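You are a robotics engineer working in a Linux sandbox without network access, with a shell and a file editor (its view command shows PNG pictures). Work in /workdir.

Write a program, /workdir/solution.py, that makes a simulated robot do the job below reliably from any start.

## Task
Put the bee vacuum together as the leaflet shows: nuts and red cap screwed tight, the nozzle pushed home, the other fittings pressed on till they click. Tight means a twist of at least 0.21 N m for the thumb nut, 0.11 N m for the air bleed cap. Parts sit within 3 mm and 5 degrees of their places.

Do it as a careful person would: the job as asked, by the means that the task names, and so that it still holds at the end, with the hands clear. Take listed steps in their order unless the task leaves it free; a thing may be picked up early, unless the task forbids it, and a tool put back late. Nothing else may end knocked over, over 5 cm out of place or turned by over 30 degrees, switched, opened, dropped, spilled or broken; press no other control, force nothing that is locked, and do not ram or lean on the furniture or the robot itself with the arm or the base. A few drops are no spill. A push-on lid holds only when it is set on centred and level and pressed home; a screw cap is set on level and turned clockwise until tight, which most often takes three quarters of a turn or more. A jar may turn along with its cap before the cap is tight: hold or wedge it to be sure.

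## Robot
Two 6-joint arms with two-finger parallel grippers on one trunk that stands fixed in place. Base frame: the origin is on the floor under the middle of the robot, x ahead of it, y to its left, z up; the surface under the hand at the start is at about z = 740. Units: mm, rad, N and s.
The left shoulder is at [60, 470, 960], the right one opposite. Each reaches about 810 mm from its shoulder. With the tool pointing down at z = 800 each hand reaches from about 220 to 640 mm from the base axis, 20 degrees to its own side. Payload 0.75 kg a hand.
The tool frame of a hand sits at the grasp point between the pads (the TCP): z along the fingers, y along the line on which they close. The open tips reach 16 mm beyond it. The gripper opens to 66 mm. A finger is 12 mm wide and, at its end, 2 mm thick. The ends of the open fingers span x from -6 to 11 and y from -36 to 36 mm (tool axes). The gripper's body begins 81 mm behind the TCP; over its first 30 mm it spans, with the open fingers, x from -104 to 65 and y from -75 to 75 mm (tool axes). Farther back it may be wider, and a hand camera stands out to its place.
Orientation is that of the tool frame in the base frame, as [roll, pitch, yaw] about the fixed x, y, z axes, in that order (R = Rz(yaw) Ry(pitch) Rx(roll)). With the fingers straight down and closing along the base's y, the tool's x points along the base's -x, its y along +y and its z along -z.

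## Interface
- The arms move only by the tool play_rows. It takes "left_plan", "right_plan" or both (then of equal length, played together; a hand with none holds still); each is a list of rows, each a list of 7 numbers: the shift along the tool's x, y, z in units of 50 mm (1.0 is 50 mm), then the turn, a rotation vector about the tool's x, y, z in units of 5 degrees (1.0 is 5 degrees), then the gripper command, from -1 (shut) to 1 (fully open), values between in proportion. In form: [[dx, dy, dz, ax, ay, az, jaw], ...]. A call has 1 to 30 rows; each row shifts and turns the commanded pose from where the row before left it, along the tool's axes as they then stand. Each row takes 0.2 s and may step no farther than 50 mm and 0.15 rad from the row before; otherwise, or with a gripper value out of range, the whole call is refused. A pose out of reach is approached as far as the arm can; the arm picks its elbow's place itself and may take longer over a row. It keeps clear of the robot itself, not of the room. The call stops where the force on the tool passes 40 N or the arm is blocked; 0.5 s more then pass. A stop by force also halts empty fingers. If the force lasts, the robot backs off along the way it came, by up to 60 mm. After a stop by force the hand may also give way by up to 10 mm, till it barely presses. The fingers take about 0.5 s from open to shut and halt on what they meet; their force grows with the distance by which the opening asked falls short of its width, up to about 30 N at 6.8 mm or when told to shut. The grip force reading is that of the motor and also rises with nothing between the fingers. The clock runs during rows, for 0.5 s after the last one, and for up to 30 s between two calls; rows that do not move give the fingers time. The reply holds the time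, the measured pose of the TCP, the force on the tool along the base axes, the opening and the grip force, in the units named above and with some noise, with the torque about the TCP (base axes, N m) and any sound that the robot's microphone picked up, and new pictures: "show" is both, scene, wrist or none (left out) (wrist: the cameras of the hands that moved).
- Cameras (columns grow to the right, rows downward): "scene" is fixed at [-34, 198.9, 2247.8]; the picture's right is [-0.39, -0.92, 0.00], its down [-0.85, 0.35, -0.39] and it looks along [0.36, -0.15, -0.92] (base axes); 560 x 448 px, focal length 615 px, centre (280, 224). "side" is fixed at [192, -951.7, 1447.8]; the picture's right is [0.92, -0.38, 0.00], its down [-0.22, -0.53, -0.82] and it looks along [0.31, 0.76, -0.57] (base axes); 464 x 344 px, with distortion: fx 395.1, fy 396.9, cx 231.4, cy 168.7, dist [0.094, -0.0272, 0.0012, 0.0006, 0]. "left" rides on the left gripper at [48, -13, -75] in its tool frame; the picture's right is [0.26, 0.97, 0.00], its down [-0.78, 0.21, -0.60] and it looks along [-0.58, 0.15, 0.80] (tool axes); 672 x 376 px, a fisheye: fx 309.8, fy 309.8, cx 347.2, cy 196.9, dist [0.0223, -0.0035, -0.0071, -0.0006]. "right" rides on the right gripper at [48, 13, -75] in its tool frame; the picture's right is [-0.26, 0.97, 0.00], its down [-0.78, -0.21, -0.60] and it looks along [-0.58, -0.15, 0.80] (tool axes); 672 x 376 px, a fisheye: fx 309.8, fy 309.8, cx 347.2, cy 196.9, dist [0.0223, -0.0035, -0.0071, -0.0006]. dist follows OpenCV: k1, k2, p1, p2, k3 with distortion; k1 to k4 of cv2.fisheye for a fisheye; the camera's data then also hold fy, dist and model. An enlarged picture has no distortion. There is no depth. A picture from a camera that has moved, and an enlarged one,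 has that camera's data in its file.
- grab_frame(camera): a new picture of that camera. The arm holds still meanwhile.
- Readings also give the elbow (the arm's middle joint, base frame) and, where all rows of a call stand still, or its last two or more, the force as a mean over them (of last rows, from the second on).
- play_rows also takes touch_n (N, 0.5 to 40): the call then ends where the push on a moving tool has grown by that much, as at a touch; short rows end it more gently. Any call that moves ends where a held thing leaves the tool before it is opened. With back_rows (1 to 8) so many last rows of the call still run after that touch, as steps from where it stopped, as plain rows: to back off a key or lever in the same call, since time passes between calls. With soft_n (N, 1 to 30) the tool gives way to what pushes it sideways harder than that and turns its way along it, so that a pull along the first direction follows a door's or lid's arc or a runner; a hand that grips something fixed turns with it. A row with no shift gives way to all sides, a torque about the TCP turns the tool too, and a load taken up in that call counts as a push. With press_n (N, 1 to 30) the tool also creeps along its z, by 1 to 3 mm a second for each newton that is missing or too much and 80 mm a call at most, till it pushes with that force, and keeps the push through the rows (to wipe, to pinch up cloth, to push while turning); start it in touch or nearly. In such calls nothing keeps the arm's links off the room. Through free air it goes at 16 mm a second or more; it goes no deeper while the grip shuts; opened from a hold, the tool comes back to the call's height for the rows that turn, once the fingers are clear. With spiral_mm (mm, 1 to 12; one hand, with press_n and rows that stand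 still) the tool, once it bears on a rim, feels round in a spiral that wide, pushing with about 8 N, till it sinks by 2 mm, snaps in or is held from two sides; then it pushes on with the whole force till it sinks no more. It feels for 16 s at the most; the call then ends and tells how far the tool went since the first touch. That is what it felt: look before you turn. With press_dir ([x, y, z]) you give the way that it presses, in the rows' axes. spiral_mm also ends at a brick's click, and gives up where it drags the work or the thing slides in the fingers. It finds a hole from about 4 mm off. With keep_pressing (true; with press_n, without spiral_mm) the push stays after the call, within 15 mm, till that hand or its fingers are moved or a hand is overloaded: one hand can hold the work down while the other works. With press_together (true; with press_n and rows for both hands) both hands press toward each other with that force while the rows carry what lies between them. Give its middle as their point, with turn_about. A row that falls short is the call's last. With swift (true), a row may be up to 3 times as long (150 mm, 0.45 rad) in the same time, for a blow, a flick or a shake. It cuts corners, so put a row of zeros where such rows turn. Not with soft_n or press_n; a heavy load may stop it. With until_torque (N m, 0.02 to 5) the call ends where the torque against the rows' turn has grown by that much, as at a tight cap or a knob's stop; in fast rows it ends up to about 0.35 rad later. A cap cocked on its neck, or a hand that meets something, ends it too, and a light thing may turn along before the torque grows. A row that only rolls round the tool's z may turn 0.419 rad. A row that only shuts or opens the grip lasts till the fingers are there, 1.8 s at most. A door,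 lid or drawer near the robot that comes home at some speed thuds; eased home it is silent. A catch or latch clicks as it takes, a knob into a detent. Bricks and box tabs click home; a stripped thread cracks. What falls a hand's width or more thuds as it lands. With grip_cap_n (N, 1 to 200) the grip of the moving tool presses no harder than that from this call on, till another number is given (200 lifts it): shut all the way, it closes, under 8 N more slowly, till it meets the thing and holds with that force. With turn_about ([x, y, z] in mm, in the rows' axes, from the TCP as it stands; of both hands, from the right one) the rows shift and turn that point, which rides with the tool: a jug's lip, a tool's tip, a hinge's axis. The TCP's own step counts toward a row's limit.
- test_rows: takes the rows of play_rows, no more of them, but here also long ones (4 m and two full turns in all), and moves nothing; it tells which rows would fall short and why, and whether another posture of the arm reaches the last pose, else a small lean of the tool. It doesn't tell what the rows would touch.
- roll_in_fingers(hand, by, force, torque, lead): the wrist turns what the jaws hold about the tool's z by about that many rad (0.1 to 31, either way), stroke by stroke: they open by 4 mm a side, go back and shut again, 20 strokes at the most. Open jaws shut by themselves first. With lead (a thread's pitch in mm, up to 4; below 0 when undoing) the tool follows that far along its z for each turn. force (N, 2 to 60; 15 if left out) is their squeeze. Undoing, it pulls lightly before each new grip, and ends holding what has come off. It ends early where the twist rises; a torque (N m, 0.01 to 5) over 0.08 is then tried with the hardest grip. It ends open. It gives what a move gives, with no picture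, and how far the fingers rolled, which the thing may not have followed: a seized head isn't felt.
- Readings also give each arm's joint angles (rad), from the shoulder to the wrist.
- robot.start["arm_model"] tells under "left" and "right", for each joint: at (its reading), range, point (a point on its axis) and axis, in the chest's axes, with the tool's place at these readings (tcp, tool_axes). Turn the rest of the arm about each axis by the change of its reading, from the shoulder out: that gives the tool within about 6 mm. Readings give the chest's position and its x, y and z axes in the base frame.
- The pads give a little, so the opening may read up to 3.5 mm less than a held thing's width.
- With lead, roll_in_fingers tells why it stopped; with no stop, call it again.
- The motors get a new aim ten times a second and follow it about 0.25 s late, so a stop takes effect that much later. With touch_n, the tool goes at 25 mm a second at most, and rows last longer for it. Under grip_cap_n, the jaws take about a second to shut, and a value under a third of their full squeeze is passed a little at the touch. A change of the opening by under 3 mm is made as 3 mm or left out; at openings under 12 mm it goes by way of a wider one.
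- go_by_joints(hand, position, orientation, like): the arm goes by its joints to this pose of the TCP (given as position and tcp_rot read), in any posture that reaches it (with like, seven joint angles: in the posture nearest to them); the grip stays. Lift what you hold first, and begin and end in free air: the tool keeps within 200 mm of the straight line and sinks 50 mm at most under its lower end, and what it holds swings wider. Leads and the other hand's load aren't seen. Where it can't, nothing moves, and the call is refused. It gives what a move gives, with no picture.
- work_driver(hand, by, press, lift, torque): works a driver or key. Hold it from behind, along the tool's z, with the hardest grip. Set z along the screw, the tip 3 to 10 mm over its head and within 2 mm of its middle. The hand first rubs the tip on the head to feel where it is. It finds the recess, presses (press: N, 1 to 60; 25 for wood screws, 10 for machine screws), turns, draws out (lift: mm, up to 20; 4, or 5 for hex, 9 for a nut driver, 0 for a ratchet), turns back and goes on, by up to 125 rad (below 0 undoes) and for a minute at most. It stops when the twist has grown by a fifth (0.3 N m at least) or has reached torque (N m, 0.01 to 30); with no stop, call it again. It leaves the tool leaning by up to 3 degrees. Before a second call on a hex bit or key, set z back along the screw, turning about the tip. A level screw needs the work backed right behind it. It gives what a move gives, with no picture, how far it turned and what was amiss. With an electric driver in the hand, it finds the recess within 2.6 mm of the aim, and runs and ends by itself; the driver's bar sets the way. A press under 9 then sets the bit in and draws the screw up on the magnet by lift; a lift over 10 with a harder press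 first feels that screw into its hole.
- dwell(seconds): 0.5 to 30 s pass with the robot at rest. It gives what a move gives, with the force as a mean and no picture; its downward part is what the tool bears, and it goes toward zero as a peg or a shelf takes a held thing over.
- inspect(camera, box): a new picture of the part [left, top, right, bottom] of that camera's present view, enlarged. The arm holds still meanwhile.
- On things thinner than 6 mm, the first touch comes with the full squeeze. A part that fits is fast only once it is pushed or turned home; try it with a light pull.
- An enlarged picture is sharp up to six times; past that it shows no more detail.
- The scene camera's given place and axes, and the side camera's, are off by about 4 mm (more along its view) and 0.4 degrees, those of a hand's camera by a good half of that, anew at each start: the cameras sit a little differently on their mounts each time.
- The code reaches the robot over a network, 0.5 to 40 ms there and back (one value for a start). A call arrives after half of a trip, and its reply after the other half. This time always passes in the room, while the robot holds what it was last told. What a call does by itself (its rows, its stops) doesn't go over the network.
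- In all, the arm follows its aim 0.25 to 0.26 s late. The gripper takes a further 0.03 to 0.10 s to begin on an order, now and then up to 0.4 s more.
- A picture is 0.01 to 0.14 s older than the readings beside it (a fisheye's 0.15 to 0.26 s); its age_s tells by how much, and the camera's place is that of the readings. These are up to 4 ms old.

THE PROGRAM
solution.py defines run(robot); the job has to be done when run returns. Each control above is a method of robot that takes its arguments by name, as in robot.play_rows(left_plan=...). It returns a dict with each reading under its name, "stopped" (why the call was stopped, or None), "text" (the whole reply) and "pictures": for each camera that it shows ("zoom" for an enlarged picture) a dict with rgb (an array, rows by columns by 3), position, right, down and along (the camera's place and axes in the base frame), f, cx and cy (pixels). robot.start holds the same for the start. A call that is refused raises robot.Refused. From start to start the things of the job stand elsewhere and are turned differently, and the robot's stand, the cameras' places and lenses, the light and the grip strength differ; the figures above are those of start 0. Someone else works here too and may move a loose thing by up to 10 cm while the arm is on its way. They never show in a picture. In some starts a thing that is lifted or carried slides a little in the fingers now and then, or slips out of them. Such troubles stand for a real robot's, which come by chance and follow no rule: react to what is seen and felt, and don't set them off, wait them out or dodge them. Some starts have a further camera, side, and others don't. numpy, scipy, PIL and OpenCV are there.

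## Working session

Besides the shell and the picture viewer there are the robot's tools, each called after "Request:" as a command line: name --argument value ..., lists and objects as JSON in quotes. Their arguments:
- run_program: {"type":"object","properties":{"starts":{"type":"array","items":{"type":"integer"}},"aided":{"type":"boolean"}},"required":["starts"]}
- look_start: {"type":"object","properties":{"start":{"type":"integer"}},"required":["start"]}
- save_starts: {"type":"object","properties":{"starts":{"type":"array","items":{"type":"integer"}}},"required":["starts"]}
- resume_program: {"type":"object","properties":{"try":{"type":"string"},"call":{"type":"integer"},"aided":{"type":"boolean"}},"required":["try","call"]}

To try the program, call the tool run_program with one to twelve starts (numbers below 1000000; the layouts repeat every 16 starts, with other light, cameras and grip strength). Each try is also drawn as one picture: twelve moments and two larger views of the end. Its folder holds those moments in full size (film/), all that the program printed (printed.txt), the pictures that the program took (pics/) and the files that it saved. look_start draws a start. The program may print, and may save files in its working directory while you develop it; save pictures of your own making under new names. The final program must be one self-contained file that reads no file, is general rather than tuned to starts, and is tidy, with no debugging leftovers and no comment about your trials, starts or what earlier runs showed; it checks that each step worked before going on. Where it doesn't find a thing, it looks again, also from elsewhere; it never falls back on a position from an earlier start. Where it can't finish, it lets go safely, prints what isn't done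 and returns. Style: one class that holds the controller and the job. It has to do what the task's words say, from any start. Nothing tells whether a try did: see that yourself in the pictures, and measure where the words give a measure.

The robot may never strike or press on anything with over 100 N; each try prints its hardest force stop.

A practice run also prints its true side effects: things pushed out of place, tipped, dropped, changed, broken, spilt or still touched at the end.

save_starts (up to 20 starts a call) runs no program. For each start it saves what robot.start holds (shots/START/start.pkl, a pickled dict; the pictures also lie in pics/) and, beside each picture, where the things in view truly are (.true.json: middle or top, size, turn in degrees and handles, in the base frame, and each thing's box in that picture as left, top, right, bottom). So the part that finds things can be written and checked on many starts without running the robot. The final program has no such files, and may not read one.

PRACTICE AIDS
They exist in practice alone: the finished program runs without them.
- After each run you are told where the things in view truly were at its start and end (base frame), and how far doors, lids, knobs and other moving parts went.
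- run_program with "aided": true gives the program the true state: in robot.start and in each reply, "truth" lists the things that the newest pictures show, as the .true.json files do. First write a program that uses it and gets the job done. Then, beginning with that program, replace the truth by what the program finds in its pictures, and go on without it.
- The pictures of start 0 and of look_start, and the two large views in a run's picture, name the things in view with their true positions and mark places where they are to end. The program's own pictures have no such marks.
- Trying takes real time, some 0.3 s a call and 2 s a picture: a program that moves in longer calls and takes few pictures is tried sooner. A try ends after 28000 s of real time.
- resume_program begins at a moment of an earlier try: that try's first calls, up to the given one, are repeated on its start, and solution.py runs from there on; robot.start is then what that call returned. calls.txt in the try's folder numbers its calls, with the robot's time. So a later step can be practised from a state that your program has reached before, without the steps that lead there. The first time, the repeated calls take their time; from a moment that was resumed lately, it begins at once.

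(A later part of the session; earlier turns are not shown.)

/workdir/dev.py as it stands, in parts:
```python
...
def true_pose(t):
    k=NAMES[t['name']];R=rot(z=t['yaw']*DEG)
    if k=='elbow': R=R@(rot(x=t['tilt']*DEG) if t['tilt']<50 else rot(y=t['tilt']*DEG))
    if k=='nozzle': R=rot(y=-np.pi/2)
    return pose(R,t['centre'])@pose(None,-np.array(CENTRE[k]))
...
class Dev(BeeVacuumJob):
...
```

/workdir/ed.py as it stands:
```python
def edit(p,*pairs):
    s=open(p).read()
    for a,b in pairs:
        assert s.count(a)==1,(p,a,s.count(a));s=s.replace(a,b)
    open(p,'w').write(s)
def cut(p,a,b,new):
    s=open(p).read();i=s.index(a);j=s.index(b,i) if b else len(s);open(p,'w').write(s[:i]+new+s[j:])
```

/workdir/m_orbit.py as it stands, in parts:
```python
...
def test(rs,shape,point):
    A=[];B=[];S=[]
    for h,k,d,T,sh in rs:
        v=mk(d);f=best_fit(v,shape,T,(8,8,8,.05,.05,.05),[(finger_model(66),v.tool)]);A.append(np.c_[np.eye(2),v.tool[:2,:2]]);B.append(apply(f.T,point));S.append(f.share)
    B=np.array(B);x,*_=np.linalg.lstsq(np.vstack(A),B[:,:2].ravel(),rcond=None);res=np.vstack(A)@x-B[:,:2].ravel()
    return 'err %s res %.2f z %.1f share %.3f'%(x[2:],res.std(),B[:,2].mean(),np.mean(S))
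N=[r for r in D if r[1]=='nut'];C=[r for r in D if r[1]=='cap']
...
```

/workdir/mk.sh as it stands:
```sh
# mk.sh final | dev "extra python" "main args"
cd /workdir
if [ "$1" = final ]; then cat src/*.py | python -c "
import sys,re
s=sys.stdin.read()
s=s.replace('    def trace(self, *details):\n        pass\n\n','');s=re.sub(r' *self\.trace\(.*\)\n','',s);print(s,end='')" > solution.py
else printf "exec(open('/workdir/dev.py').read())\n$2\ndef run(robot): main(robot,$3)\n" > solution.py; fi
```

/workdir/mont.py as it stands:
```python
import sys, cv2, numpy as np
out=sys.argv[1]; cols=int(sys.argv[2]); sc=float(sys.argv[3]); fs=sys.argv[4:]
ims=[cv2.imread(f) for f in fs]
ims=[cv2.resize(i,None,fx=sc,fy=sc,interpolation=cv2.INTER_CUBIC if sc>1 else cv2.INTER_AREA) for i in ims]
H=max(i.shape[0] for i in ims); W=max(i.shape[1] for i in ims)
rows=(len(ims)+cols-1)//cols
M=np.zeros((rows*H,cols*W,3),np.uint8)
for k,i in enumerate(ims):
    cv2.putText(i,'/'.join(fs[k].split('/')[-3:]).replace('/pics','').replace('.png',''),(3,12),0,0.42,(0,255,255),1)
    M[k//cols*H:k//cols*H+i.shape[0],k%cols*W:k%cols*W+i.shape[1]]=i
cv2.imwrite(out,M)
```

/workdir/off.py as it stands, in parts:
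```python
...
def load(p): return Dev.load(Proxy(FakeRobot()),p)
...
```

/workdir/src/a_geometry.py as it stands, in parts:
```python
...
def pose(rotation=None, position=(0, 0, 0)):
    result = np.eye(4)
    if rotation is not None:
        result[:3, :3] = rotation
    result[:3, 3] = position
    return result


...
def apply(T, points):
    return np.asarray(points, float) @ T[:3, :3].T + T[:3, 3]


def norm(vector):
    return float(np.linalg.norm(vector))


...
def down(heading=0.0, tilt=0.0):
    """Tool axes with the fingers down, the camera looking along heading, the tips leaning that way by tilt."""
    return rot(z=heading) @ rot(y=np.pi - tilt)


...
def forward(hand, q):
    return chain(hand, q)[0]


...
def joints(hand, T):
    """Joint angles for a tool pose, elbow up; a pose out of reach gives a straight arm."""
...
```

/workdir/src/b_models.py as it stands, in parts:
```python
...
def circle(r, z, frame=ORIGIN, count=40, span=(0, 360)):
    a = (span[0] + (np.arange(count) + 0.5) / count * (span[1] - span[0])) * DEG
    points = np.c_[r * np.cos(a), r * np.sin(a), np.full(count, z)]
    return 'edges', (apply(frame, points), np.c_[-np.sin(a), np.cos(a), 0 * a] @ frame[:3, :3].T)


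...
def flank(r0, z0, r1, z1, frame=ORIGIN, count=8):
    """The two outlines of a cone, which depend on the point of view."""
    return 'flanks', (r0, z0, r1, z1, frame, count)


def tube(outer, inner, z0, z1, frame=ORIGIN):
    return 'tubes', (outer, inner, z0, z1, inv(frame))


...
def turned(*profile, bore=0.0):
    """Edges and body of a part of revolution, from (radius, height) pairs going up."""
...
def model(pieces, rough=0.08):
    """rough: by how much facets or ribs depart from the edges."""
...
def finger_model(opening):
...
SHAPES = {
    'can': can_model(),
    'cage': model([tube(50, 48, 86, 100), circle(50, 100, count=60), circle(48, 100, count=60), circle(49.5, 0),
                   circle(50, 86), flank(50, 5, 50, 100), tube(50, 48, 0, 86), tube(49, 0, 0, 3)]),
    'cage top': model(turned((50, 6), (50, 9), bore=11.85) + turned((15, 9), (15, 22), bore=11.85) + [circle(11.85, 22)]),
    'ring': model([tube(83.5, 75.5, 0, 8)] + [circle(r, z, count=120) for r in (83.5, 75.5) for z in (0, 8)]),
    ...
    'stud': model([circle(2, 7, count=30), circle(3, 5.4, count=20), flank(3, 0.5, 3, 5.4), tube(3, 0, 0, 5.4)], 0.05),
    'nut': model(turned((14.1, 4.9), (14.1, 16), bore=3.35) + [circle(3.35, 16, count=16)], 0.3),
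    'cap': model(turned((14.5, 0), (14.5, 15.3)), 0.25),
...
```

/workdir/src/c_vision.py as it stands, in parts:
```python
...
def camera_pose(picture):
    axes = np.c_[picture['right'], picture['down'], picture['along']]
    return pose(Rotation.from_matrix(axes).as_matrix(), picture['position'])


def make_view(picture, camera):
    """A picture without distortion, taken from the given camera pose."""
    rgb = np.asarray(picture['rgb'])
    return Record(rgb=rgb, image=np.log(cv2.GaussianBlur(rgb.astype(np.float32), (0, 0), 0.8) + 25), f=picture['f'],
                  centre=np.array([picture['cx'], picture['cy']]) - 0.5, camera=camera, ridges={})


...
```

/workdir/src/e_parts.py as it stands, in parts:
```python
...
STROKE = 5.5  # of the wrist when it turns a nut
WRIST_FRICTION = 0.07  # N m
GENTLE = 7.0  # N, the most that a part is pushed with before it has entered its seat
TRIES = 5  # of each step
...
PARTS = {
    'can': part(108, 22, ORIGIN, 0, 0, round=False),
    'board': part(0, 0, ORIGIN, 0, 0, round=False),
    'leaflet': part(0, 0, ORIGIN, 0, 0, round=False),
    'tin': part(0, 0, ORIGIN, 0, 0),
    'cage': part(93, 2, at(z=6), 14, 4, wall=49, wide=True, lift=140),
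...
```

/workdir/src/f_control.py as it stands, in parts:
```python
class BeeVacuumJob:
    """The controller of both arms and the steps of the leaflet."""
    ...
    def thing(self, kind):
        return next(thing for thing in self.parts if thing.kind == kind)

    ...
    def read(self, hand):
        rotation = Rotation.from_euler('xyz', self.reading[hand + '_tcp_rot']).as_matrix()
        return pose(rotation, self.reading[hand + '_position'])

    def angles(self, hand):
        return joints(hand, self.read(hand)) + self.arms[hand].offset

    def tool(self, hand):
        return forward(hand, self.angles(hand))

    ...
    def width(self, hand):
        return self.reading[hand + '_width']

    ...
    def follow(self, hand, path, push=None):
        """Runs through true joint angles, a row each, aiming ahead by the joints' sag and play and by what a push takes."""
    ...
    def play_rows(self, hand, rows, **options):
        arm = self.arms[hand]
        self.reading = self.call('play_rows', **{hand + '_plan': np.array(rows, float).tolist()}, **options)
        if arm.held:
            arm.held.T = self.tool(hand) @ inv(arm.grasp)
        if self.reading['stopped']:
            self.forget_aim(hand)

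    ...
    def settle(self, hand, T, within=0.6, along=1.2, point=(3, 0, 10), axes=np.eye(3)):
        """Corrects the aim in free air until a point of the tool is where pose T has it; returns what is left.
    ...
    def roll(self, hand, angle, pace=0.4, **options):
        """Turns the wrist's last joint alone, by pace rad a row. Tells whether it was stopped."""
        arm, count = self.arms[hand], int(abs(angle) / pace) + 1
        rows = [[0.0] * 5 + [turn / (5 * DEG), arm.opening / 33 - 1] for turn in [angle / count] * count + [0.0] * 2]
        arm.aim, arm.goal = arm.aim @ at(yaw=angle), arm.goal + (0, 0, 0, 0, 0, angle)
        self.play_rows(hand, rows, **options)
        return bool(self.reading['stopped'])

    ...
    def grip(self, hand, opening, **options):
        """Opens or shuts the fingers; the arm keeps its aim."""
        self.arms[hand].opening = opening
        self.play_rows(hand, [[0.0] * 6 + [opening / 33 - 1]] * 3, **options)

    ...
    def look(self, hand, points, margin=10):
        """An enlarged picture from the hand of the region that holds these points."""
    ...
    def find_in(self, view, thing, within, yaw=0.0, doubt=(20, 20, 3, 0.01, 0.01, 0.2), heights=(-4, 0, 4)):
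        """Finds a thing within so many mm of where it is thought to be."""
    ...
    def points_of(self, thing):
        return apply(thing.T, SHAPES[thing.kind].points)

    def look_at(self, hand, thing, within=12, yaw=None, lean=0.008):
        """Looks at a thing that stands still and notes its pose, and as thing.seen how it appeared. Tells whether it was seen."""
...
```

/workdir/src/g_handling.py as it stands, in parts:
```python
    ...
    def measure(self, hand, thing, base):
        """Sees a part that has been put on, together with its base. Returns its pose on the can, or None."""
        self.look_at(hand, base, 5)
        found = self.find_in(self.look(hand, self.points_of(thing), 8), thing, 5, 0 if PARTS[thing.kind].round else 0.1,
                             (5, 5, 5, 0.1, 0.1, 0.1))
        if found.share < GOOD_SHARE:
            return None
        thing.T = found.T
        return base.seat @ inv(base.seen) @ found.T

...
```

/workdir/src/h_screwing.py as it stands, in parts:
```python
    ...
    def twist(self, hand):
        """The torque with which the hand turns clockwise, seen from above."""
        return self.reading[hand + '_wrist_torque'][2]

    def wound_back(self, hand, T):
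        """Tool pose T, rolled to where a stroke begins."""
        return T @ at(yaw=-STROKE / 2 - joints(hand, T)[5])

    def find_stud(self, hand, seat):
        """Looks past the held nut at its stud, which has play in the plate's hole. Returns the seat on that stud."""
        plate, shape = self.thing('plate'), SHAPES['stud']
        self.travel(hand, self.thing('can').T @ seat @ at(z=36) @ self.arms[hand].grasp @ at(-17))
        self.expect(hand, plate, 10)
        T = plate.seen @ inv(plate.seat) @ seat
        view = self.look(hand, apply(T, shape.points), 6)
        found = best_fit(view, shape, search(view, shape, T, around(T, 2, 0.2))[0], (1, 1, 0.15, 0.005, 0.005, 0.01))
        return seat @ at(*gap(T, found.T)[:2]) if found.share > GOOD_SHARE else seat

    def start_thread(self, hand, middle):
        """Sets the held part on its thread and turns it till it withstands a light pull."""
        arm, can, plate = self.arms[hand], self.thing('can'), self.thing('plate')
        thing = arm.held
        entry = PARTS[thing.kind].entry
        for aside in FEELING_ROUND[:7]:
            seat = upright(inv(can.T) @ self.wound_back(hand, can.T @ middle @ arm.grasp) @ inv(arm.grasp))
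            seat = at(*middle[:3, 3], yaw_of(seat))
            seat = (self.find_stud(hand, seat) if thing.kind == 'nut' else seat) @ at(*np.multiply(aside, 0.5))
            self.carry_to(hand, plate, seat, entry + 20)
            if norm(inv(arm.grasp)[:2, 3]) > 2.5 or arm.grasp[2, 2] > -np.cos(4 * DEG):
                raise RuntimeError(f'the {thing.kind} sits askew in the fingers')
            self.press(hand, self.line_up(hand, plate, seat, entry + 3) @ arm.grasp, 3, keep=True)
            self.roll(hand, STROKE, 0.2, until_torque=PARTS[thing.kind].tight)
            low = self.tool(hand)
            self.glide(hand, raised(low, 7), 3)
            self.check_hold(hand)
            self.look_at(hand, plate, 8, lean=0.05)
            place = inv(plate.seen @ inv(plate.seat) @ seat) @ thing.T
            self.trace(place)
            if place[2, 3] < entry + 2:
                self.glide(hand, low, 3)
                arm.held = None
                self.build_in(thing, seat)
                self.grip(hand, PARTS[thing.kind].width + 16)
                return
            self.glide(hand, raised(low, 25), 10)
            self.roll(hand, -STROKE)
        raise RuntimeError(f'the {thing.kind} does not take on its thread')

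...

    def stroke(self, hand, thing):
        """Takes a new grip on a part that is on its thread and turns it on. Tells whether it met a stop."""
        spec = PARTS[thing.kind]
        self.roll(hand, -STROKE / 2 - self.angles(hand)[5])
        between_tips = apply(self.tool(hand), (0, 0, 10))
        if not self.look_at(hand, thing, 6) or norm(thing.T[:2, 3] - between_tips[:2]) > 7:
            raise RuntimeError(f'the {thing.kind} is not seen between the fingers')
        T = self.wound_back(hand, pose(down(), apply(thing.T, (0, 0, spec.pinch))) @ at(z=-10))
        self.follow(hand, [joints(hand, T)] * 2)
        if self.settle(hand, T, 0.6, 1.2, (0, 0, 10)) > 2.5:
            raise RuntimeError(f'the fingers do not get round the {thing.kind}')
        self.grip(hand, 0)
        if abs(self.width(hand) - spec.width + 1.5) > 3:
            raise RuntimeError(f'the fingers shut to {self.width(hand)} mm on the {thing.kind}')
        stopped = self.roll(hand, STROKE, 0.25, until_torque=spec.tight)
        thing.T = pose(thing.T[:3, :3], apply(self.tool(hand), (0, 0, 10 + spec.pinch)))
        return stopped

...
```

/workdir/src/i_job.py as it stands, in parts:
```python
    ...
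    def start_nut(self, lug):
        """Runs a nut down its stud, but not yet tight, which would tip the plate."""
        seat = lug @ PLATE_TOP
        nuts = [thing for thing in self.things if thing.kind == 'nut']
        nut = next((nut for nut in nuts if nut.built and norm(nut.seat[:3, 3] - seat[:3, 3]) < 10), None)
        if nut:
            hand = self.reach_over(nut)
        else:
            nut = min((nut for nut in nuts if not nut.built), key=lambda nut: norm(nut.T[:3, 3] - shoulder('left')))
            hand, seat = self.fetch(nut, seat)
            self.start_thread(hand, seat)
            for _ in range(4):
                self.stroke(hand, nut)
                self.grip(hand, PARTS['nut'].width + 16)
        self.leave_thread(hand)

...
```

Request:
resume_program --try "056_start5" --call 251 --aided true

```text
start 5: the program ran to its end; ended at 1112 s after 468 calls; force stops 0; side effects: none; picture: runs/065_start5/film.png
truly, at the start (base frame, mm): vacuum can middle [441.0, 139.0, 808.0], turned -89.0 degrees; mesh catch cage middle [489.0, 317.0, 790.0], turned -89.0 degrees; seal ring middle [326.0, 364.0, 744.0], turned -3.0 degrees; vacuum top plate middle [404.0, -108.0, 753.0], turned 6.0 degrees; fan filter middle [395.0, 588.0, 749.0], turned -158.0 degrees; suction nozzle middle [400.0, -284.0, 765.0], turned -90.0 degrees; catch cage top middle [638.0, 438.0, 751.0], turned -59.0 degrees; thumb nut middle [440.0, 513.0, 748.0], turned 3.0 degrees; thumb nut middle [615.0, 224.0, 748.0], turned 99.0 degrees; thumb nut middle [242.0, 170.0, 748.0], turned -84.0 degrees; air bleed cap middle [531.0, 672.0, 748.0], turned -39.0 degrees; fan motor middle [638.0, 118.0, 777.0], turned 76.0 degrees; exhaust muffler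 middle [427.0, -416.0, 753.0], turned 130.0 degrees; battery pack middle [573.0, -90.0, 765.0], turned 178.0 degrees; inlet elbow middle [557.0, -377.0, 761.0], turned 55.0 degrees
truly, at the end (base frame, mm): vacuum can middle [372.0, 161.0, 808.0], turned -62.0 degrees; mesh catch cage middle [360.0, 155.0, 796.0], turned -69.0 degrees; seal ring middle [361.0, 155.0, 859.0], turned 13.0 degrees; vacuum top plate middle [372.0, 160.0, 876.0], turned -62.0 degrees; fan filter middle [395.0, 588.0, 749.0], turned -158.0 degrees; suction nozzle middle [400.0, -284.0, 765.0], turned -90.0 degrees; catch cage top middle [360.0, 155.0, 851.0], turned -79.0 degrees; thumb nut middle [288.0, 220.0, 877.0], turned 122.0 degrees; thumb nut middle [375.0, 57.0, 877.0], turned -151.0 degrees; thumb nut middle [447.0, 201.0, 877.0], turned 25.0 degrees; air bleed cap middle [531.0, 672.0, 748.0], turned -39.0 degrees; fan motor middle [638.0, 118.0, 777.0], turned 76.0 degrees; exhaust muffler middle [427.0, -416.0, 753.0], turned 130.0 degrees; battery pack middle [573.0, -90.0, 765.0], turned 178.0 degrees; inlet elbow middle [557.0, -377.0, 761.0], turned 55.0 degrees; honeycomb pack middle [350.0, -810.0, 753.0], turned -86.0 degrees
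29
   TRUE on can nut [ 91.9 -33.1 131. ] tilt 0 yaw 160
   TRUE on can nut [ -0.1  98.5 129. ] tilt 0 yaw 86
# 11 tightening nut 2: call 574 clock 914 cpu 11 ov63
   roll can [366. 141.] -62.0 0 z 878.0 w 25.7 F [ 2. -1.  0.] tw 0.05 q5 2.7 clk 935.0
  [344 play_rows] stopped in row 23 (left hand): the torque grew by the amount asked; the commanded pose is now the measured one
   roll can [368. 140.] -63.0 0 z 878.0 w 25.7 F [ 0. -2.  0.] tw -0.17 q5 2.1 clk 953.4
   measured nut (array([-92.42, -32.9 , 128.52]), 'lean 0.6')
   TRUE on can nut [-92.2 -32.9 129. ] tilt 0 yaw -177
   TRUE on can nut [ 92.1 -32.7 131. ] tilt 0 yaw 161
   TRUE on can nut [ -1.   98.9 129. ] tilt 0 yaw 87
# 12 tightening nut 3: call 607 clock 964 cpu 12 ov70
   roll can [369. 141.] -65.0 0 z 878.0 w 25.7 F [ 0. -0.  6.] tw 0.02 q5 2.7 clk 991.1
  [378 play_rows] stopped in row 22 (left hand): the torque grew by the amount asked; the commanded pose is now the measured one
   roll can [368. 141.] -65.0 0 z 877.0 w 25.7 F [ 2. -2.  2.] tw -0.26 q5 2.2 clk 1007.3
   measured nut (array([ 91.96, -32.73, 128.02]), 'lean 0.7')
   TRUE on can nut [-91.6 -33.4 129. ] tilt 0 yaw -176
   TRUE on can nut [ 92.1 -33.2 129. ] tilt 0 yaw -86
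   TRUE on can nut [  0.1  98.2 129. ] tilt 0 yaw 87
# 13 checking nut 1: call 643 clock 1022 cpu 14 ov77
  [404 play_rows] stopped in row 2 (left hand): the torque grew by the amount asked; the commanded pose is now the measured one
   roll can [366. 143.] -65.0 0 z 877.0 w 25.1 F [ 1.  1. -2.] tw -0.07 q5 -2.7 clk 1046.3
  [410 play_rows] stopped in row 4 (left hand): the held thing left the tool; the commanded pose is now the measured one
   measured nut (array([ -0.49,  98.94, 128.21]), 'lean 0.6')
# 14 checking nut 2: call 666 clock 1057 cpu 16 ov83
  [429 play_rows] stopped in row 4 (left hand): the torque grew by the amount asked; the commanded pose is now the measured one
   roll can [361. 149.] -61.0 0 z 877.0 w 25.7 F [-1.  0.  1.] tw -0.08 q5 -2.0 clk 1074.0
   measured nut (array([-91.95, -32.68, 129.34]), 'lean 0.7')
# 15 checking nut 3: call 688 clock 1080 cpu 17 ov89
  [455 play_rows] stopped in row 2 (left hand): the torque grew by the amount asked; the commanded pose is now the measured one
   roll can [360. 151.] -62.0 0 z 877.0 w 26.1 F [ 2. -0.  0.] tw -0.23 q5 -2.7 clk 1100.1
   measured nut (array([ 94.49, -32.62, 133.4 ]), 'lean 2.4')
!! call 717 ov95 screw_tight the nut is tight before it is down
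end: call 719 clock 1111.0 cpu 19
```

```bash
cd /workdir && grep -v "TRUE\|take\|width" runs/065_start5/printed.txt | cut -c1-150 | head -28; python mont.py /tmp/m.png 3 0.6 runs/065_start5/ov/07[89].jpg runs/065_start5/ov/080.jpg runs/065_start5/ov/09[234].jpg
```

```text
# 7 nut 1: call 251 clock 423 cpu 0 ov0
   roll can [370. 132.] -57.0 0 z 882.0 w 25.7 F [ 1. -0.  0.] tw 0.07 q5 2.7 clk 498.0
   roll can [370. 132.] -57.0 0 z 880.0 w 25.7 F [-2.  1.  1.] tw 0.05 q5 2.7 clk 513.4
   roll can [370. 134.] -57.0 0 z 880.0 w 26.7 F [ 0. -1.  0.] tw 0.04 q5 2.7 clk 527.2
   roll can [370. 134.] -57.0 0 z 879.0 w 27.1 F [-1.  0.  0.] tw 0.06 q5 2.7 clk 541.8
# 8 nut 2: call 328 clock 545 cpu 2 ov17
   roll can [367. 136.] -57.0 0 z 882.0 w 25.7 F [ 1. -1. -1.] tw 0.09 q5 2.7 clk 621.2
   roll can [367. 138.] -58.0 0 z 880.0 w 26.7 F [ 2. -2. -1.] tw 0.01 q5 2.7 clk 636.5
   roll can [367. 138.] -58.0 0 z 879.0 w 26.7 F [-1.  1.  0.] tw 0.04 q5 2.7 clk 652.2
   roll can [367. 138.] -58.0 0 z 879.0 w 25.7 F [ 2. -1.  4.] tw 0.02 q5 2.7 clk 668.3
# 9 nut 3: call 411 clock 672 cpu 6 ov34
 shift nut left to [554. 329.]
   roll can [365. 137.] -59.0 0 z 882.0 w 25.7 F [ 1. -2. -1.] tw 0.03 q5 2.7 clk 779.5
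   roll can [364. 137.] -59.0 0 z 880.0 w 25.7 F [-2.  1.  2.] tw 0.03 q5 2.7 clk 795.6
   roll can [363. 136.] -60.0 0 z 879.0 w 26.7 F [ 2. -3.  0.] tw 0.06 q5 2.7 clk 811.1
   roll can [363. 136.] -60.0 0 z 880.0 w 27.1 F [-0.  1. -1.] tw 0.03 q5 2.7 clk 825.3
# 10 tightening nut 1: call 519 clock 829 cpu 9 ov55
   roll can [363. 136.] -60.0 0 z 878.0 w 25.7 F [ 2. -1.  1.] tw 0.06 q5 2.7 clk 859.3
   roll can [364. 137.] -60.0 0 z 877.0 w 26.1 F [ 1. -1.  0.] tw 0.06 q5 2.7 clk 874.0
  [300 play_rows] stopped in row 4 (left hand): the torque grew by the amount asked; the commanded pose is now the measured one
   roll can [364. 137.] -60.0 0 z 877.0 w 26.7 F [-0.  1.  1.] tw -0.15 q5 -2.1 clk 886.3
   measured nut (array([  0.17,  98.78, 127.99]), 'lean 0.8')
# 11 tightening nut 2: call 574 clock 914 cpu 11 ov63
   roll can [366. 141.] -62.0 0 z 878.0 w 25.7 F [ 2. -1.  0.] tw 0.05 q5 2.7 clk 935.0
  [344 play_rows] stopped in row 23 (left hand): the torque grew by the amount asked; the commanded pose is now the measured one
   roll can [368. 140.] -63.0 0 z 878.0 w 25.7 F [ 0. -2.  0.] tw -0.17 q5 2.1 clk 953.4
   measured nut (array([-92.42, -32.9 , 128.52]), 'lean 0.6')
# 12 tightening nut 3: call 607 clock 964 cpu 12 ov70
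```

View /tmp/m.png

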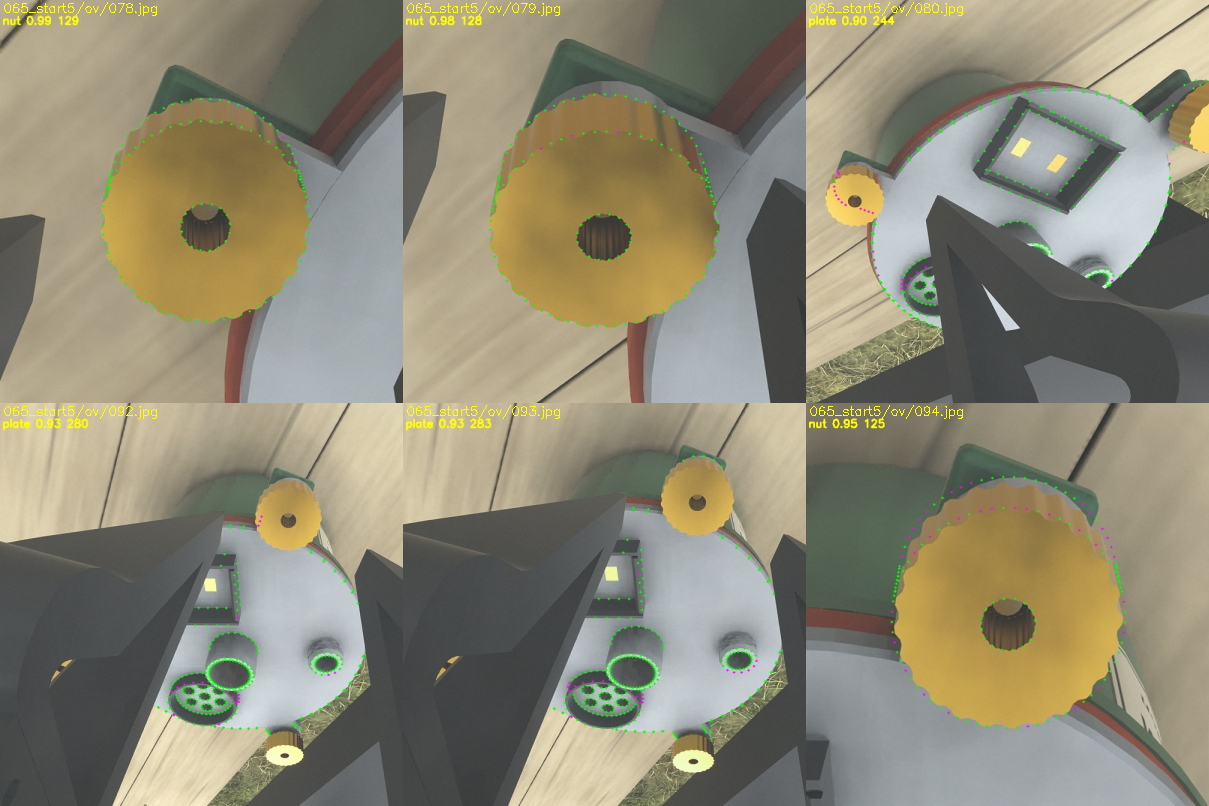

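```bash
cd /workdir && python - <<'EOF'
from ed import *
edit('src/b_models.py',("model(turned((14.1, 4.9), (14.1, 16), bore=3.35) + [circle(3.35, 16, count=16)], 0.3)",
"model([tube(14.1, 3.35, 4.9, 16), circle(14.1, 4.9, count=23), flank(14.1, 4.9, 14.1, 16), circle(14.1, 16, count=67),\n                  circle(3.35, 16, count=16)], 0.3)"))
cut('src/h_screwing.py',"    def wound_back(self","    def find_stud",'''    def wound_back(self, hand, T, start=-STROKE / 2):
        """Tool pose T, rolled to where a stroke begins."""
        return T @ at(yaw=start - joints(hand, T)[5])

''')
s=open('src/h_screwing.py').read()
s=s[:s.index("    def stroke(self")]+'''    def regrip(self, hand, thing, start, forth=0.3):
        """Rolls the open fingers back and shuts them on a part that is on its thread, so far forth of the wrist's axis."""
        spec, middle = PARTS[thing.kind], at(forth, 0, 10)
        self.roll(hand, start - self.angles(hand)[5])
        if not self.look_at(hand, thing, 6) or norm((thing.T - self.tool(hand) @ middle)[:2, 3]) > 7:
            raise RuntimeError(f'the {thing.kind} is not seen between the fingers')
        T = self.wound_back(hand, pose(down(), apply(thing.T, (0, 0, spec.pinch))), start) @ inv(middle)
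        self.follow(hand, [joints(hand, T)] * 2)
        if self.settle(hand, T, 0.6, 1.2, middle[:3, 3]) > 2.5:
            raise RuntimeError(f'the fingers do not get round the {thing.kind}')
        self.grip(hand, 0)
        if abs(self.width(hand) - spec.width + 1.5) > 3:
            raise RuntimeError(f'the fingers shut to {self.width(hand)} mm on the {thing.kind}')

    def ungrip(self, hand, thing):
        thing.T = pose(thing.T[:3, :3], apply(self.tool(hand), (0, 0, 10 + PARTS[thing.kind].pinch)))
        self.grip(hand, PARTS[thing.kind].width + 16)

    def stroke(self, hand, thing):
        """Turns a part on by one stroke of the wrist. Tells whether it met a stop."""
        self.regrip(hand, thing, -STROKE / 2)
        stopped = self.roll(hand, STROKE, 0.25, until_torque=SEATING_TWIST)
        self.ungrip(hand, thing)
        return stopped

    def twist_up(self, hand, thing):
        """Turns a seated part by small steps until the wrist feels well over the twist asked for. Tells whether it did.

        The pads lie across the arm's stiff direction, so that the part is not pushed out between them."""
        wanted = PARTS[thing.kind].tight + WRIST_FRICTION + TWIST_MARGIN
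        self.regrip(hand, thing, -2.0, 1.5)
        while self.twist(hand) < wanted and self.angles(hand)[5] < -0.3:
            if self.roll(hand, np.clip(wanted - self.twist(hand), 0.06, 0.2), 0.05):
                break
            self.trace(hand)
        tight = self.twist(hand) >= wanted and not self.reading['stopped']
        self.roll(hand, -0.7 * np.clip(self.twist(hand), 0, wanted))
        self.ungrip(hand, thing)
        return tight

    def tighten(self, hand, thing):
        for _ in range(12):
            if (thing.fast or self.stroke(hand, thing)) and self.twist_up(hand, thing):
                thing.fast = True
                return
            thing.fast = False
        raise RuntimeError(f'the {thing.kind} does not get tight')
'''
open('src/h_screwing.py','w').write(s)
edit('src/e_parts.py',("WRIST_FRICTION = 0.07  # N m\n","WRIST_FRICTION = 0.08  # N m\nSEATING_TWIST = 0.12  # N m, at which a part counts as run down\nTWIST_MARGIN = 0.06  # N m\n"))
edit('src/h_screwing.py',("self.roll(hand, STROKE, 0.2, until_torque=PARTS[thing.kind].tight)","self.roll(hand, STROKE, 0.2, until_torque=SEATING_TWIST + 0.05)"),
("if place[2, 3] < entry + 2:","if place[2, 3] < entry + 1:"))
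edit('src/i_job.py',("""                self.stroke(hand, nut)
                self.grip(hand, PARTS['nut'].width + 16)
""","""                self.stroke(hand, nut)
"""))
edit('src/g_handling.py',("""        found = self.find_in(self.look(hand, self.points_of(thing), 8), thing, 5, 0 if PARTS[thing.kind].round else 0.1,
                             (5, 5, 5, 0.1, 0.1, 0.1))
""","""        lean = 0.01 if thing.kind == 'nut' else 0.1
        found = self.find_in(self.look(hand, self.points_of(thing), 8), thing, 5, 0 if PARTS[thing.kind].round else 0.1,
                             (5, 5, 5, lean, lean, 0.1))
"""))
EOF
cat >> m_orbit.py <<'EOF'
print('new',test(N[:6],SHAPES['nut'],(0,0,11)),test(N[6:],SHAPES['nut'],(0,0,11)))
EOF
python m_orbit.py | tail -1
cat > exp2.py <<'EOF'
def tr(s,h,th,tag):
    s.robot.grab_frame(camera=h);t=s.robot.truth;C=true_pose(t['can'][0]);n=min(t[th.kind],key=lambda n:norm(n['centre']-th.T[:3,3]))
    print('   %-4s can'%tag,C[:2,3].round(0),t['can'][0]['yaw'],t['can'][0]['tilt'],'z',n['centre'][2],'yaw',n['yaw'],'q5 %.1f'%s.angles(h)[5],'clk',s.reading['clock'])
_ug=BeeVacuumJob.ungrip
def ungrip(s,hand,thing):
    _ug(s,hand,thing);tr(s,hand,thing,'open')
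Dev.ungrip=ungrip
def trace(s,*a):
    if isinstance(a[0],str) and len(a)==1: print('%.2f:%.2f'%(s.angles(a[0])[5],s.twist(a[0])),end=' ')
Dev.trace=trace
_rel=Dev.rel
Dev.rel=lambda s,*k: None if 'nut' in k else _rel(s,*k)
EOF
bash mk.sh dev "STRICT=1;exec(open('/workdir/exp2.py').read())" "'/workdir/runs/065_start5/ck_10.pkl'"; grep "^# 10" runs/065_start5/printed.txt
```

```text
new err [ 0.42 -0.03] res 0.19 z 882.0 share 0.970 err [ 0.41 -0.33] res 0.14 z 881.9 share 1.000
# 10 tightening nut 1: call 519 clock 829 cpu 9 ov55
```

Request:
resume_program --try "065_start5" --call 519 --aided true

```text
start 5: the program ran to its end; ended at 1165 s after 263 calls; force stops 0; side effects: none; picture: runs/066_start5/film.png
truly, at the start (base frame, mm): vacuum can middle [441.0, 139.0, 808.0], turned -89.0 degrees; mesh catch cage middle [489.0, 317.0, 790.0], turned -89.0 degrees; seal ring middle [326.0, 364.0, 744.0], turned -3.0 degrees; vacuum top plate middle [404.0, -108.0, 753.0], turned 6.0 degrees; fan filter middle [395.0, 588.0, 749.0], turned -158.0 degrees; suction nozzle middle [400.0, -284.0, 765.0], turned -90.0 degrees; catch cage top middle [638.0, 438.0, 751.0], turned -59.0 degrees; thumb nut middle [440.0, 513.0, 748.0], turned 3.0 degrees; thumb nut middle [615.0, 224.0, 748.0], turned 99.0 degrees; thumb nut middle [242.0, 170.0, 748.0], turned -84.0 degrees; air bleed cap middle [531.0, 672.0, 748.0], turned -39.0 degrees; fan motor middle [638.0, 118.0, 777.0], turned 76.0 degrees; exhaust muffler middle [427.0, -416.0, 753.0], turned 130.0 degrees; battery pack middle [573.0, -90.0, 765.0], turned 178.0 degrees; inlet elbow middle [557.0, -377.0, 761.0], turned 55.0 degrees
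truly, at the end (base frame, mm): vacuum can middle [373.0, 147.0, 808.0], turned -63.0 degrees; mesh catch cage middle [360.0, 143.0, 796.0], turned -71.0 degrees; seal ring middle [362.0, 142.0, 859.0], turned 12.0 degrees; vacuum top plate middle [373.0, 147.0, 876.0], turned -63.0 degrees; fan filter middle [395.0, 588.0, 749.0], turned -158.0 degrees; suction nozzle middle [400.0, -284.0, 765.0], turned -90.0 degrees; catch cage top middle [360.0, 143.0, 851.0], turned -81.0 degrees; thumb nut middle [289.0, 208.0, 877.0], turned 109.0 degrees; thumb nut middle [373.0, 44.0, 877.0], turned -142.0 degrees; thumb nut middle [448.0, 186.0, 877.0], turned 15.0 degrees; air bleed cap middle [565.0, 687.0, 748.0], turned 108.0 degrees; fan motor middle [638.0, 118.0, 777.0], turned 76.0 degrees; exhaust muffler middle [427.0, -416.0, 753.0], turned 130.0 degrees; battery pack middle [573.0, -90.0, 765.0], turned 178.0 degrees; inlet elbow middle [557.0, -377.0, 761.0], turned 55.0 degrees; hose clips tin middle [790.0, 560.0, 765.0], turned -102.0 degrees
9.0 q5 -2.3 clk 896.9
-1.80:0.02 -1.62:0.32 -1.56:0.25 -1.47:0.31 -1.41:0.38    open can [363. 138.] -59.0 0 z 877.0 yaw 16.0 q5 -1.6 clk 913.2
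   measured nut (array([  0.21,  98.38, 128.76]), 'lean 0.7')
# 11 tightening nut 2: call 586 clock 915 cpu 3 ov9
   open can [363. 138.] -59.0 0 z 878.0 yaw 13.0 q5 2.8 clk 937.3
  [88 play_rows] stopped in row 8 (left hand): the torque grew by the amount asked; the commanded pose is now the measured one
   open can [363. 138.] -59.0 0 z 877.0 yaw -76.0 q5 -1.2 clk 950.0
-1.81:0.15 -1.61:0.17 -1.43:0.14 -1.22:-0.01 -1.03:0.06 -0.83:0.07 -0.64:0.17 -0.46:0.14 -0.26:0.21    open can [363. 139.] -60.0 0 z 877.0 yaw -172.0 q5 -0.4 clk 976.1
  [116 play_rows] stopped in row 2 (left hand): the torque grew by the amount asked; the commanded pose is now the measured one
   open can [363. 139.] -60.0 0 z 877.0 yaw 180.0 q5 -2.7 clk 983.7
-1.81:0.10 -1.61:0.13 -1.42:0.20 -1.26:0.14 -1.07:0.16 -0.87:0.15 -0.71:0.45    open can [363. 139.] -61.0 0 z 877.0 yaw 109.0 q5 -0.9 clk 1005.8
   measured nut (array([-92.32, -32.84, 128.18]), 'lean 0.8')
# 12 tightening nut 3: call 659 clock 1008 cpu 5 ov19
   open can [363. 139.] -61.0 0 z 878.0 yaw 148.0 q5 2.7 clk 1029.9
  [159 play_rows] stopped in row 21 (left hand): the torque grew by the amount asked; the commanded pose is now the measured one
   open can [363. 139.] -61.0 0 z 877.0 yaw -128.0 q5 1.9 clk 1043.9
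-1.82:0.16 -1.64:0.25 -1.54:0.34 -1.49:0.37    open can [363. 140.] -61.0 0 z 877.0 yaw -139.0 q5 -1.7 clk 1060.4
   measured nut (array([ 92.37, -32.8 , 129.15]), 'lean 1.1')
# 13 checking nut 1: call 698 clock 1063 cpu 6 ov27
-1.83:0.22 -1.68:0.11 -1.51:0.32 -1.46:0.41    open can [363. 141.] -62.0 0 z 877.0 yaw 16.0 q5 -1.7 clk 1088.1
   measured nut (array([ -0.2 ,  99.22, 127.97]), 'lean 0.9')
# 14 checking nut 2: call 722 clock 1090 cpu 7 ov33
-1.84:0.33 -1.77:0.30 -1.70:0.24 -1.57:0.10 -1.40:0.21 -1.28:0.44    open can [362. 142.] -63.0 0 z 877.0 yaw 109.0 q5 -1.5 clk 1116.3
   measured nut (array([-91.61, -33.09, 128.14]), 'lean 1.0')
# 15 checking nut 3: call 745 clock 1118 cpu 9 ov39
-1.81:0.10 -1.62:0.16 -1.45:0.40    open can [361. 141.] -63.0 0 z 877.0 yaw -142.0 q5 -1.6 clk 1143.0
   measured nut (array([ 92.38, -32.85, 129.23]), 'lean 1.2')
# 16 cap: call 768 clock 1145 cpu 10 ov45
 take cap left at [537.44 668.53] tilt 0 clock 1145.2
!! call 780 ov47 start_cap>fetch>take>take>lay_hold the fingers shut to 0.0 mm on the cap
end: call 782 clock 1165.2 cpu 10
```

```bash
cd /workdir; ls runs/066_start5/ov | tail -5; python mont.py /tmp/m.png 3 0.6 runs/066_start5/ov/04[56].jpg runs/066_start5/film/$(ls runs/066_start5/film | tail -1); tail -14 runs/066_start5/calls.txt
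```

```text
044.jpg
045.jpg
046.jpg
s_fail_scene.jpg
s_fail_side.jpg
769 1152.7 s play_rows
770 1155.2 s play_rows
771 1155.2 s inspect
772 1157.5 s play_rows
773 1157.5 s inspect
774 1158.4 s play_rows
775 1159.1 s play_rows
776 1161.2 s play_rows
777 1162.0 s play_rows
778 1162.8 s play_rows
779 1163.7 s play_rows
780 1165.2 s play_rows
781 1165.3 s inspect
782 1165.3 s inspect
```

View /tmp/m.png

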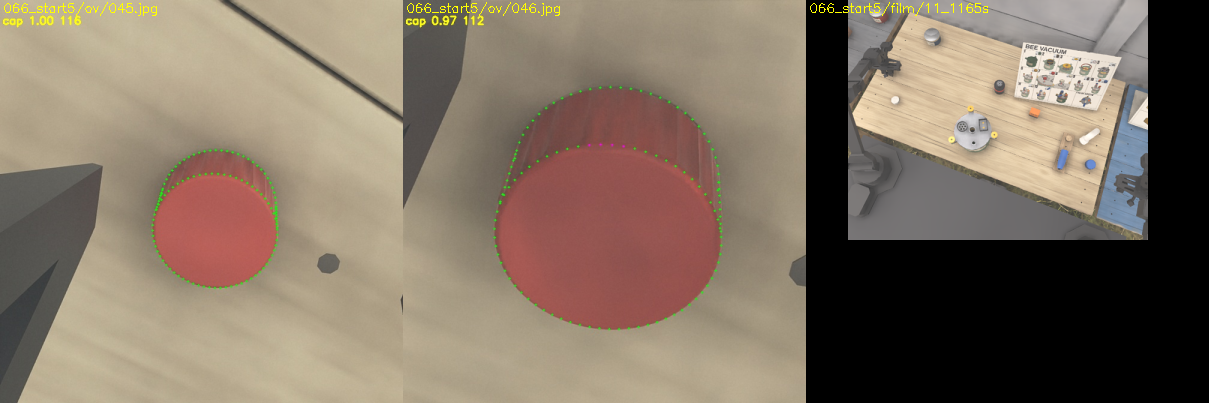

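```bash
cd /workdir && cat > solution.py <<'EOF'
def run(robot):
    def show():
        r=robot.grab_frame(camera='left');print([(t['centre'],t['yaw']) for t in r['truth'] if 'cap' in t['name']])
        robot.inspect(camera='left',box=[250,100,450,300])
    print(robot.start['left_position'],robot.start['left_tcp_rot']);show()
    for w in (36,30,26,20):
        r=robot.play_rows(left_plan=[[0]*6+[w/33-1]]*2);print(r['left_width'],r['left_grip_force']);show()
EOF
```

```text
(no output)
```

Request:
resume_program --try "066_start5" --call 779 --aided true

```text
start 5: the program ran to its end; ended at 1168 s after 14 calls; force stops 0; side effects: bv bleed is still touched; picture: runs/067_start5/film.png
truly, at the start (base frame, mm): vacuum can middle [441.0, 139.0, 808.0], turned -89.0 degrees; mesh catch cage middle [489.0, 317.0, 790.0], turned -89.0 degrees; seal ring middle [326.0, 364.0, 744.0], turned -3.0 degrees; vacuum top plate middle [404.0, -108.0, 753.0], turned 6.0 degrees; fan filter middle [395.0, 588.0, 749.0], turned -158.0 degrees; suction nozzle middle [400.0, -284.0, 765.0], turned -90.0 degrees; catch cage top middle [638.0, 438.0, 751.0], turned -59.0 degrees; thumb nut middle [440.0, 513.0, 748.0], turned 3.0 degrees; thumb nut middle [615.0, 224.0, 748.0], turned 99.0 degrees; thumb nut middle [242.0, 170.0, 748.0], turned -84.0 degrees; air bleed cap middle [531.0, 672.0, 748.0], turned -39.0 degrees; fan motor middle [638.0, 118.0, 777.0], turned 76.0 degrees; exhaust muffler middle [427.0, -416.0, 753.0], turned 130.0 degrees; battery pack middle [573.0, -90.0, 765.0], turned 178.0 degrees; inlet elbow middle [557.0, -377.0, 761.0], turned 55.0 degrees
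truly, at the end (base frame, mm): vacuum can middle [373.0, 147.0, 808.0], turned -63.0 degrees; mesh catch cage middle [360.0, 143.0, 796.0], turned -71.0 degrees; seal ring middle [362.0, 142.0, 859.0], turned 12.0 degrees; vacuum top plate middle [373.0, 147.0, 876.0], turned -63.0 degrees; fan filter middle [395.0, 588.0, 749.0], turned -158.0 degrees; suction nozzle middle [400.0, -284.0, 765.0], turned -90.0 degrees; catch cage top middle [360.0, 143.0, 851.0], turned -81.0 degrees; thumb nut middle [289.0, 208.0, 877.0], turned 109.0 degrees; thumb nut middle [373.0, 44.0, 877.0], turned -142.0 degrees; thumb nut middle [448.0, 186.0, 877.0], turned 15.0 degrees; air bleed cap middle [531.0, 673.0, 748.0], turned -41.0 degrees; fan motor middle [638.0, 118.0, 777.0], turned 76.0 degrees; exhaust muffler middle [427.0, -416.0, 753.0], turned 130.0 degrees; battery pack middle [573.0, -90.0, 765.0], turned 178.0 degrees; inlet elbow middle [557.0, -377.0, 761.0], turned 55.0 degrees; hose clips tin middle [790.0, 560.0, 765.0], turned -102.0 degrees
[520.5, 664.8, 756.7] [3.137, -0.052, -2.864]
[([531.0, 672.0, 748.0], -39.0)]
36.0 0.4
[([531.0, 672.0, 748.0], -39.0)]
30.0 0.1
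[([531.0, 672.0, 748.0], -39.0)]
26.1 0.1
[([531.0, 672.0, 748.0], -39.0)]
22.1 9.3
[([531.0, 673.0, 748.0], -41.0)]
```

```bash
cd /workdir && ls runs/067_start5/pics | grep png | tr '\n' ' '; python mont.py /tmp/m.png 2 0.7 $(ls runs/067_start5/pics/*zoom.png | sed -n '1p;5p')
```

```text
838_left.png 839_zoom.png 841_left.png 842_zoom.png 844_left.png 845_zoom.png 847_left.png 848_zoom.png 850_left.png 851_zoom.png 
```

View /tmp/m.png

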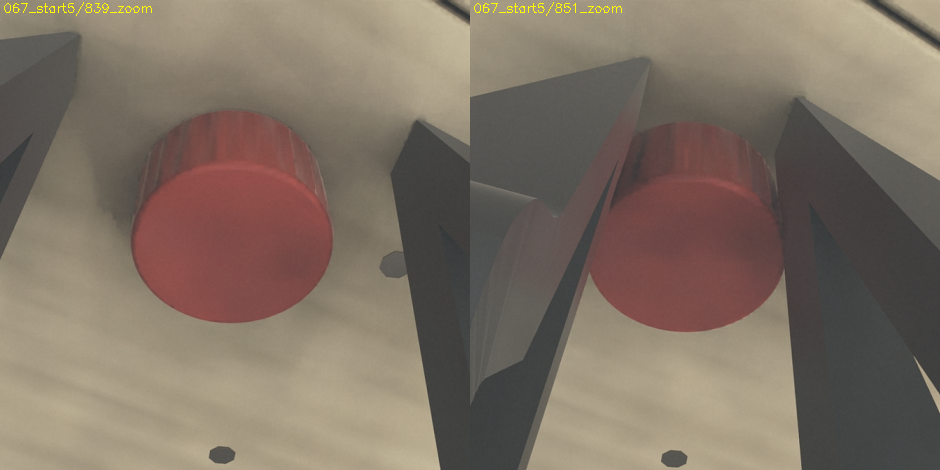

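```bash
cd /workdir && cat off.py | head -20; cat > t1.py <<'EOF'
exec(open('/workdir/off.py').read())
s=load('runs/066_start5/ck_16.pkl');arm=s.arms['left'];print(arm.offset/DEG)
import json
def pic(p):
    j=json.load(open(p+'.json'));j['rgb']=cv2.imread(p+'.png')[...,::-1].copy();return j
s.reading.update(left_position=[520.5,664.8,756.7],left_tcp_rot=[3.137,-0.052,-2.864])
T=s.tool('left');print(T)
cap=s.thing('cap');print(cap.T)
j=pic('runs/067_start5/pics/839_zoom');v=make_view(j,T@arm.mount);v.fingers=(finger_model(50.6),T)
f=s.find_in(v,cap,25);print(f.share,f.T[:3,3],apply(inv(T)@f.T,(0,0,11)))
import glob
for p in sorted(glob.glob('runs/066_start5/pics/*zoom.json'))[-4:-2]:
    j=pic(p[:-5]);print(p,j['position'],j['age_s'],j['f'],j['cx'],j['cy'])
    C=camera_pose(j)@inv(arm.given_mount);T=forward('left',joints('left',C)+arm.offset);v=make_view(j,T@arm.mount);v.fingers=(finger_model(50.6),T)
    f=s.find_in(v,cap,25);print(f.share,f.T[:3,3],T[:3,3])
EOF
python t1.py
```

```text
exec(open('/workdir/dev.py').read())
class FakeRobot:
    class Refused(Exception): pass
    start={}
def load(p): return Dev.load(Proxy(FakeRobot()),p)
def pic(path):
    j=json.load(open(path.replace('.png','.json')));j['rgb']=cv2.imread(path)[...,::-1].copy()
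    return j
def hview(s,hand,path,width):
    p=pic(path);arm=s.arms[hand]
    read=joints(hand,camera_pose(p)@inv(arm.given_mount));v=make_view(p,forward(hand,read+arm.offset)@arm.mount)
    v.read,v.tool=read,forward(hand,read+arm.offset);v.fingers=(finger_model(width),v.tool);return v
[ 0.1  -0.1  -0.06 -0.73 -1.5   1.12]
[[ -0.96  -0.26  -0.02 526.5 ]
 [ -0.26   0.96  -0.01 665.89]
 [  0.02  -0.    -1.   757.65]
 [  0.     0.     0.     1.  ]]
[[  1.    -0.02   0.   537.44]
 [  0.02   1.     0.   668.53]
 [ -0.    -0.     1.   740.  ]
 [  0.     0.     0.     1.  ]]
1.0 [536.4  670.34 741.76] [-10.85   1.68   4.64]
runs/066_start5/pics/827_zoom.json [472.0, 644.7, 893.4] 0.227 1084.4 408.3 584.1
1.0 [536.54 670.09 740.67] [516.27 669.43 817.88]
runs/066_start5/pics/829_zoom.json [471.8, 644.4, 849.4] 0.258 1502.6 442.9 416.1
0.9391304347826087 [536.43 670.13 741.64] [516.15 669.31 773.89]
```

```bash
cd /workdir && cat > t1.py <<'EOF'
exec(open('/workdir/off.py').read())
for r,ks in (('065',range(8,16)),('066',range(11,17))):
  for k in ks:
    s=load(f'runs/{r}_start5/ck_{k:02d}.pkl');arm=s.arms['left'];print(r,k,arm.bias/DEG,arm.lag,(arm.goal-joints('left',s.read('left')))/DEG)
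EOF
python t1.py
```

```text
065 8 [ 0.27  0.99 -0.08  0.2   0.38  0.01] [ 1. -1. -1. -1.  1. -1.] [-0.18 -0.04  0.15  0.1  -0.26  0.17]
065 9 [0.27 0.71 0.33 0.07 0.16 0.69] [ 0.09 -1.   -1.    1.    1.   -1.  ] [ 0.11  0.02 -0.32 -0.2   0.13  0.21]
065 10 [-0.13  0.43  0.78  0.17 -0.17  0.62] [-1. -1. -1.  1.  1. -1.] [ 0.08 -0.08 -0.02 -0.08 -0.13  0.03]
065 11 [0. 0. 0. 0. 0. 0.] [-1. -1. -1. -1.  1. -1.] [0.04 0.77 0.19 0.09 0.22 1.31]
065 12 [0. 0. 0. 0. 0. 0.] [ 1. -1. -1. -1.  1. -1.] [-0.37  0.68  0.1   0.21  0.21  0.95]
065 13 [0. 0. 0. 0. 0. 0.] [ 1. -1. -1. -1.  1. -1.] [ 0.02  1.22 -0.18  0.02  0.35  1.81]
065 14 [0. 0. 0. 0. 0. 0.] [-1.   -1.   -1.   -0.3   1.   -0.26] [ 0.08  0.6   0.67 -0.05 -0.35  0.1 ]
065 15 [0. 0. 0. 0. 0. 0.] [ 1. -1. -1. -1.  1. -1.] [-0.07  0.62  0.28  0.09  0.06  0.98]
066 11 [-0.1   1.02  0.2   0.07  0.04  0.83] [-1. -1. -1.  1.  1.  1.] [ 0.06 -0.32  0.17 -0.08 -0.14 -0.06]
066 12 [ 0.15  0.96 -0.03 -0.18  0.12  1.35] [ 1. -1. -1. -1.  1.  1.] [ 0.01 -0.21  0.    0.22  0.22 -0.23]
066 13 [ 0.18  1.17 -0.08 -0.09  0.19  1.71] [ 1. -1. -1. -1.  1.  1.] [ 0.06 -0.34  0.47 -0.06 -0.43 -0.03]
066 14 [ 0.14  1.51 -1.09  0.35  0.48  1.7 ] [ 1. -1. -1.  1.  1.  1.] [-0.03  0.31 -0.17 -0.04 -0.08 -0.12]
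066 15 [0.88 1.12 0.03 0.21 0.25 2.5 ] [ 1. -1. -1.  1.  1.  1.] [-0.04  0.1  -0.21 -0.1  -0.16 -0.1 ]
066 16 [-0.02  0.69  0.97  0.06 -0.48  1.77] [ 1.   -1.   -1.    0.96  1.    1.  ] [-0.    0.13 -0.5   0.01  0.37 -0.09]
```

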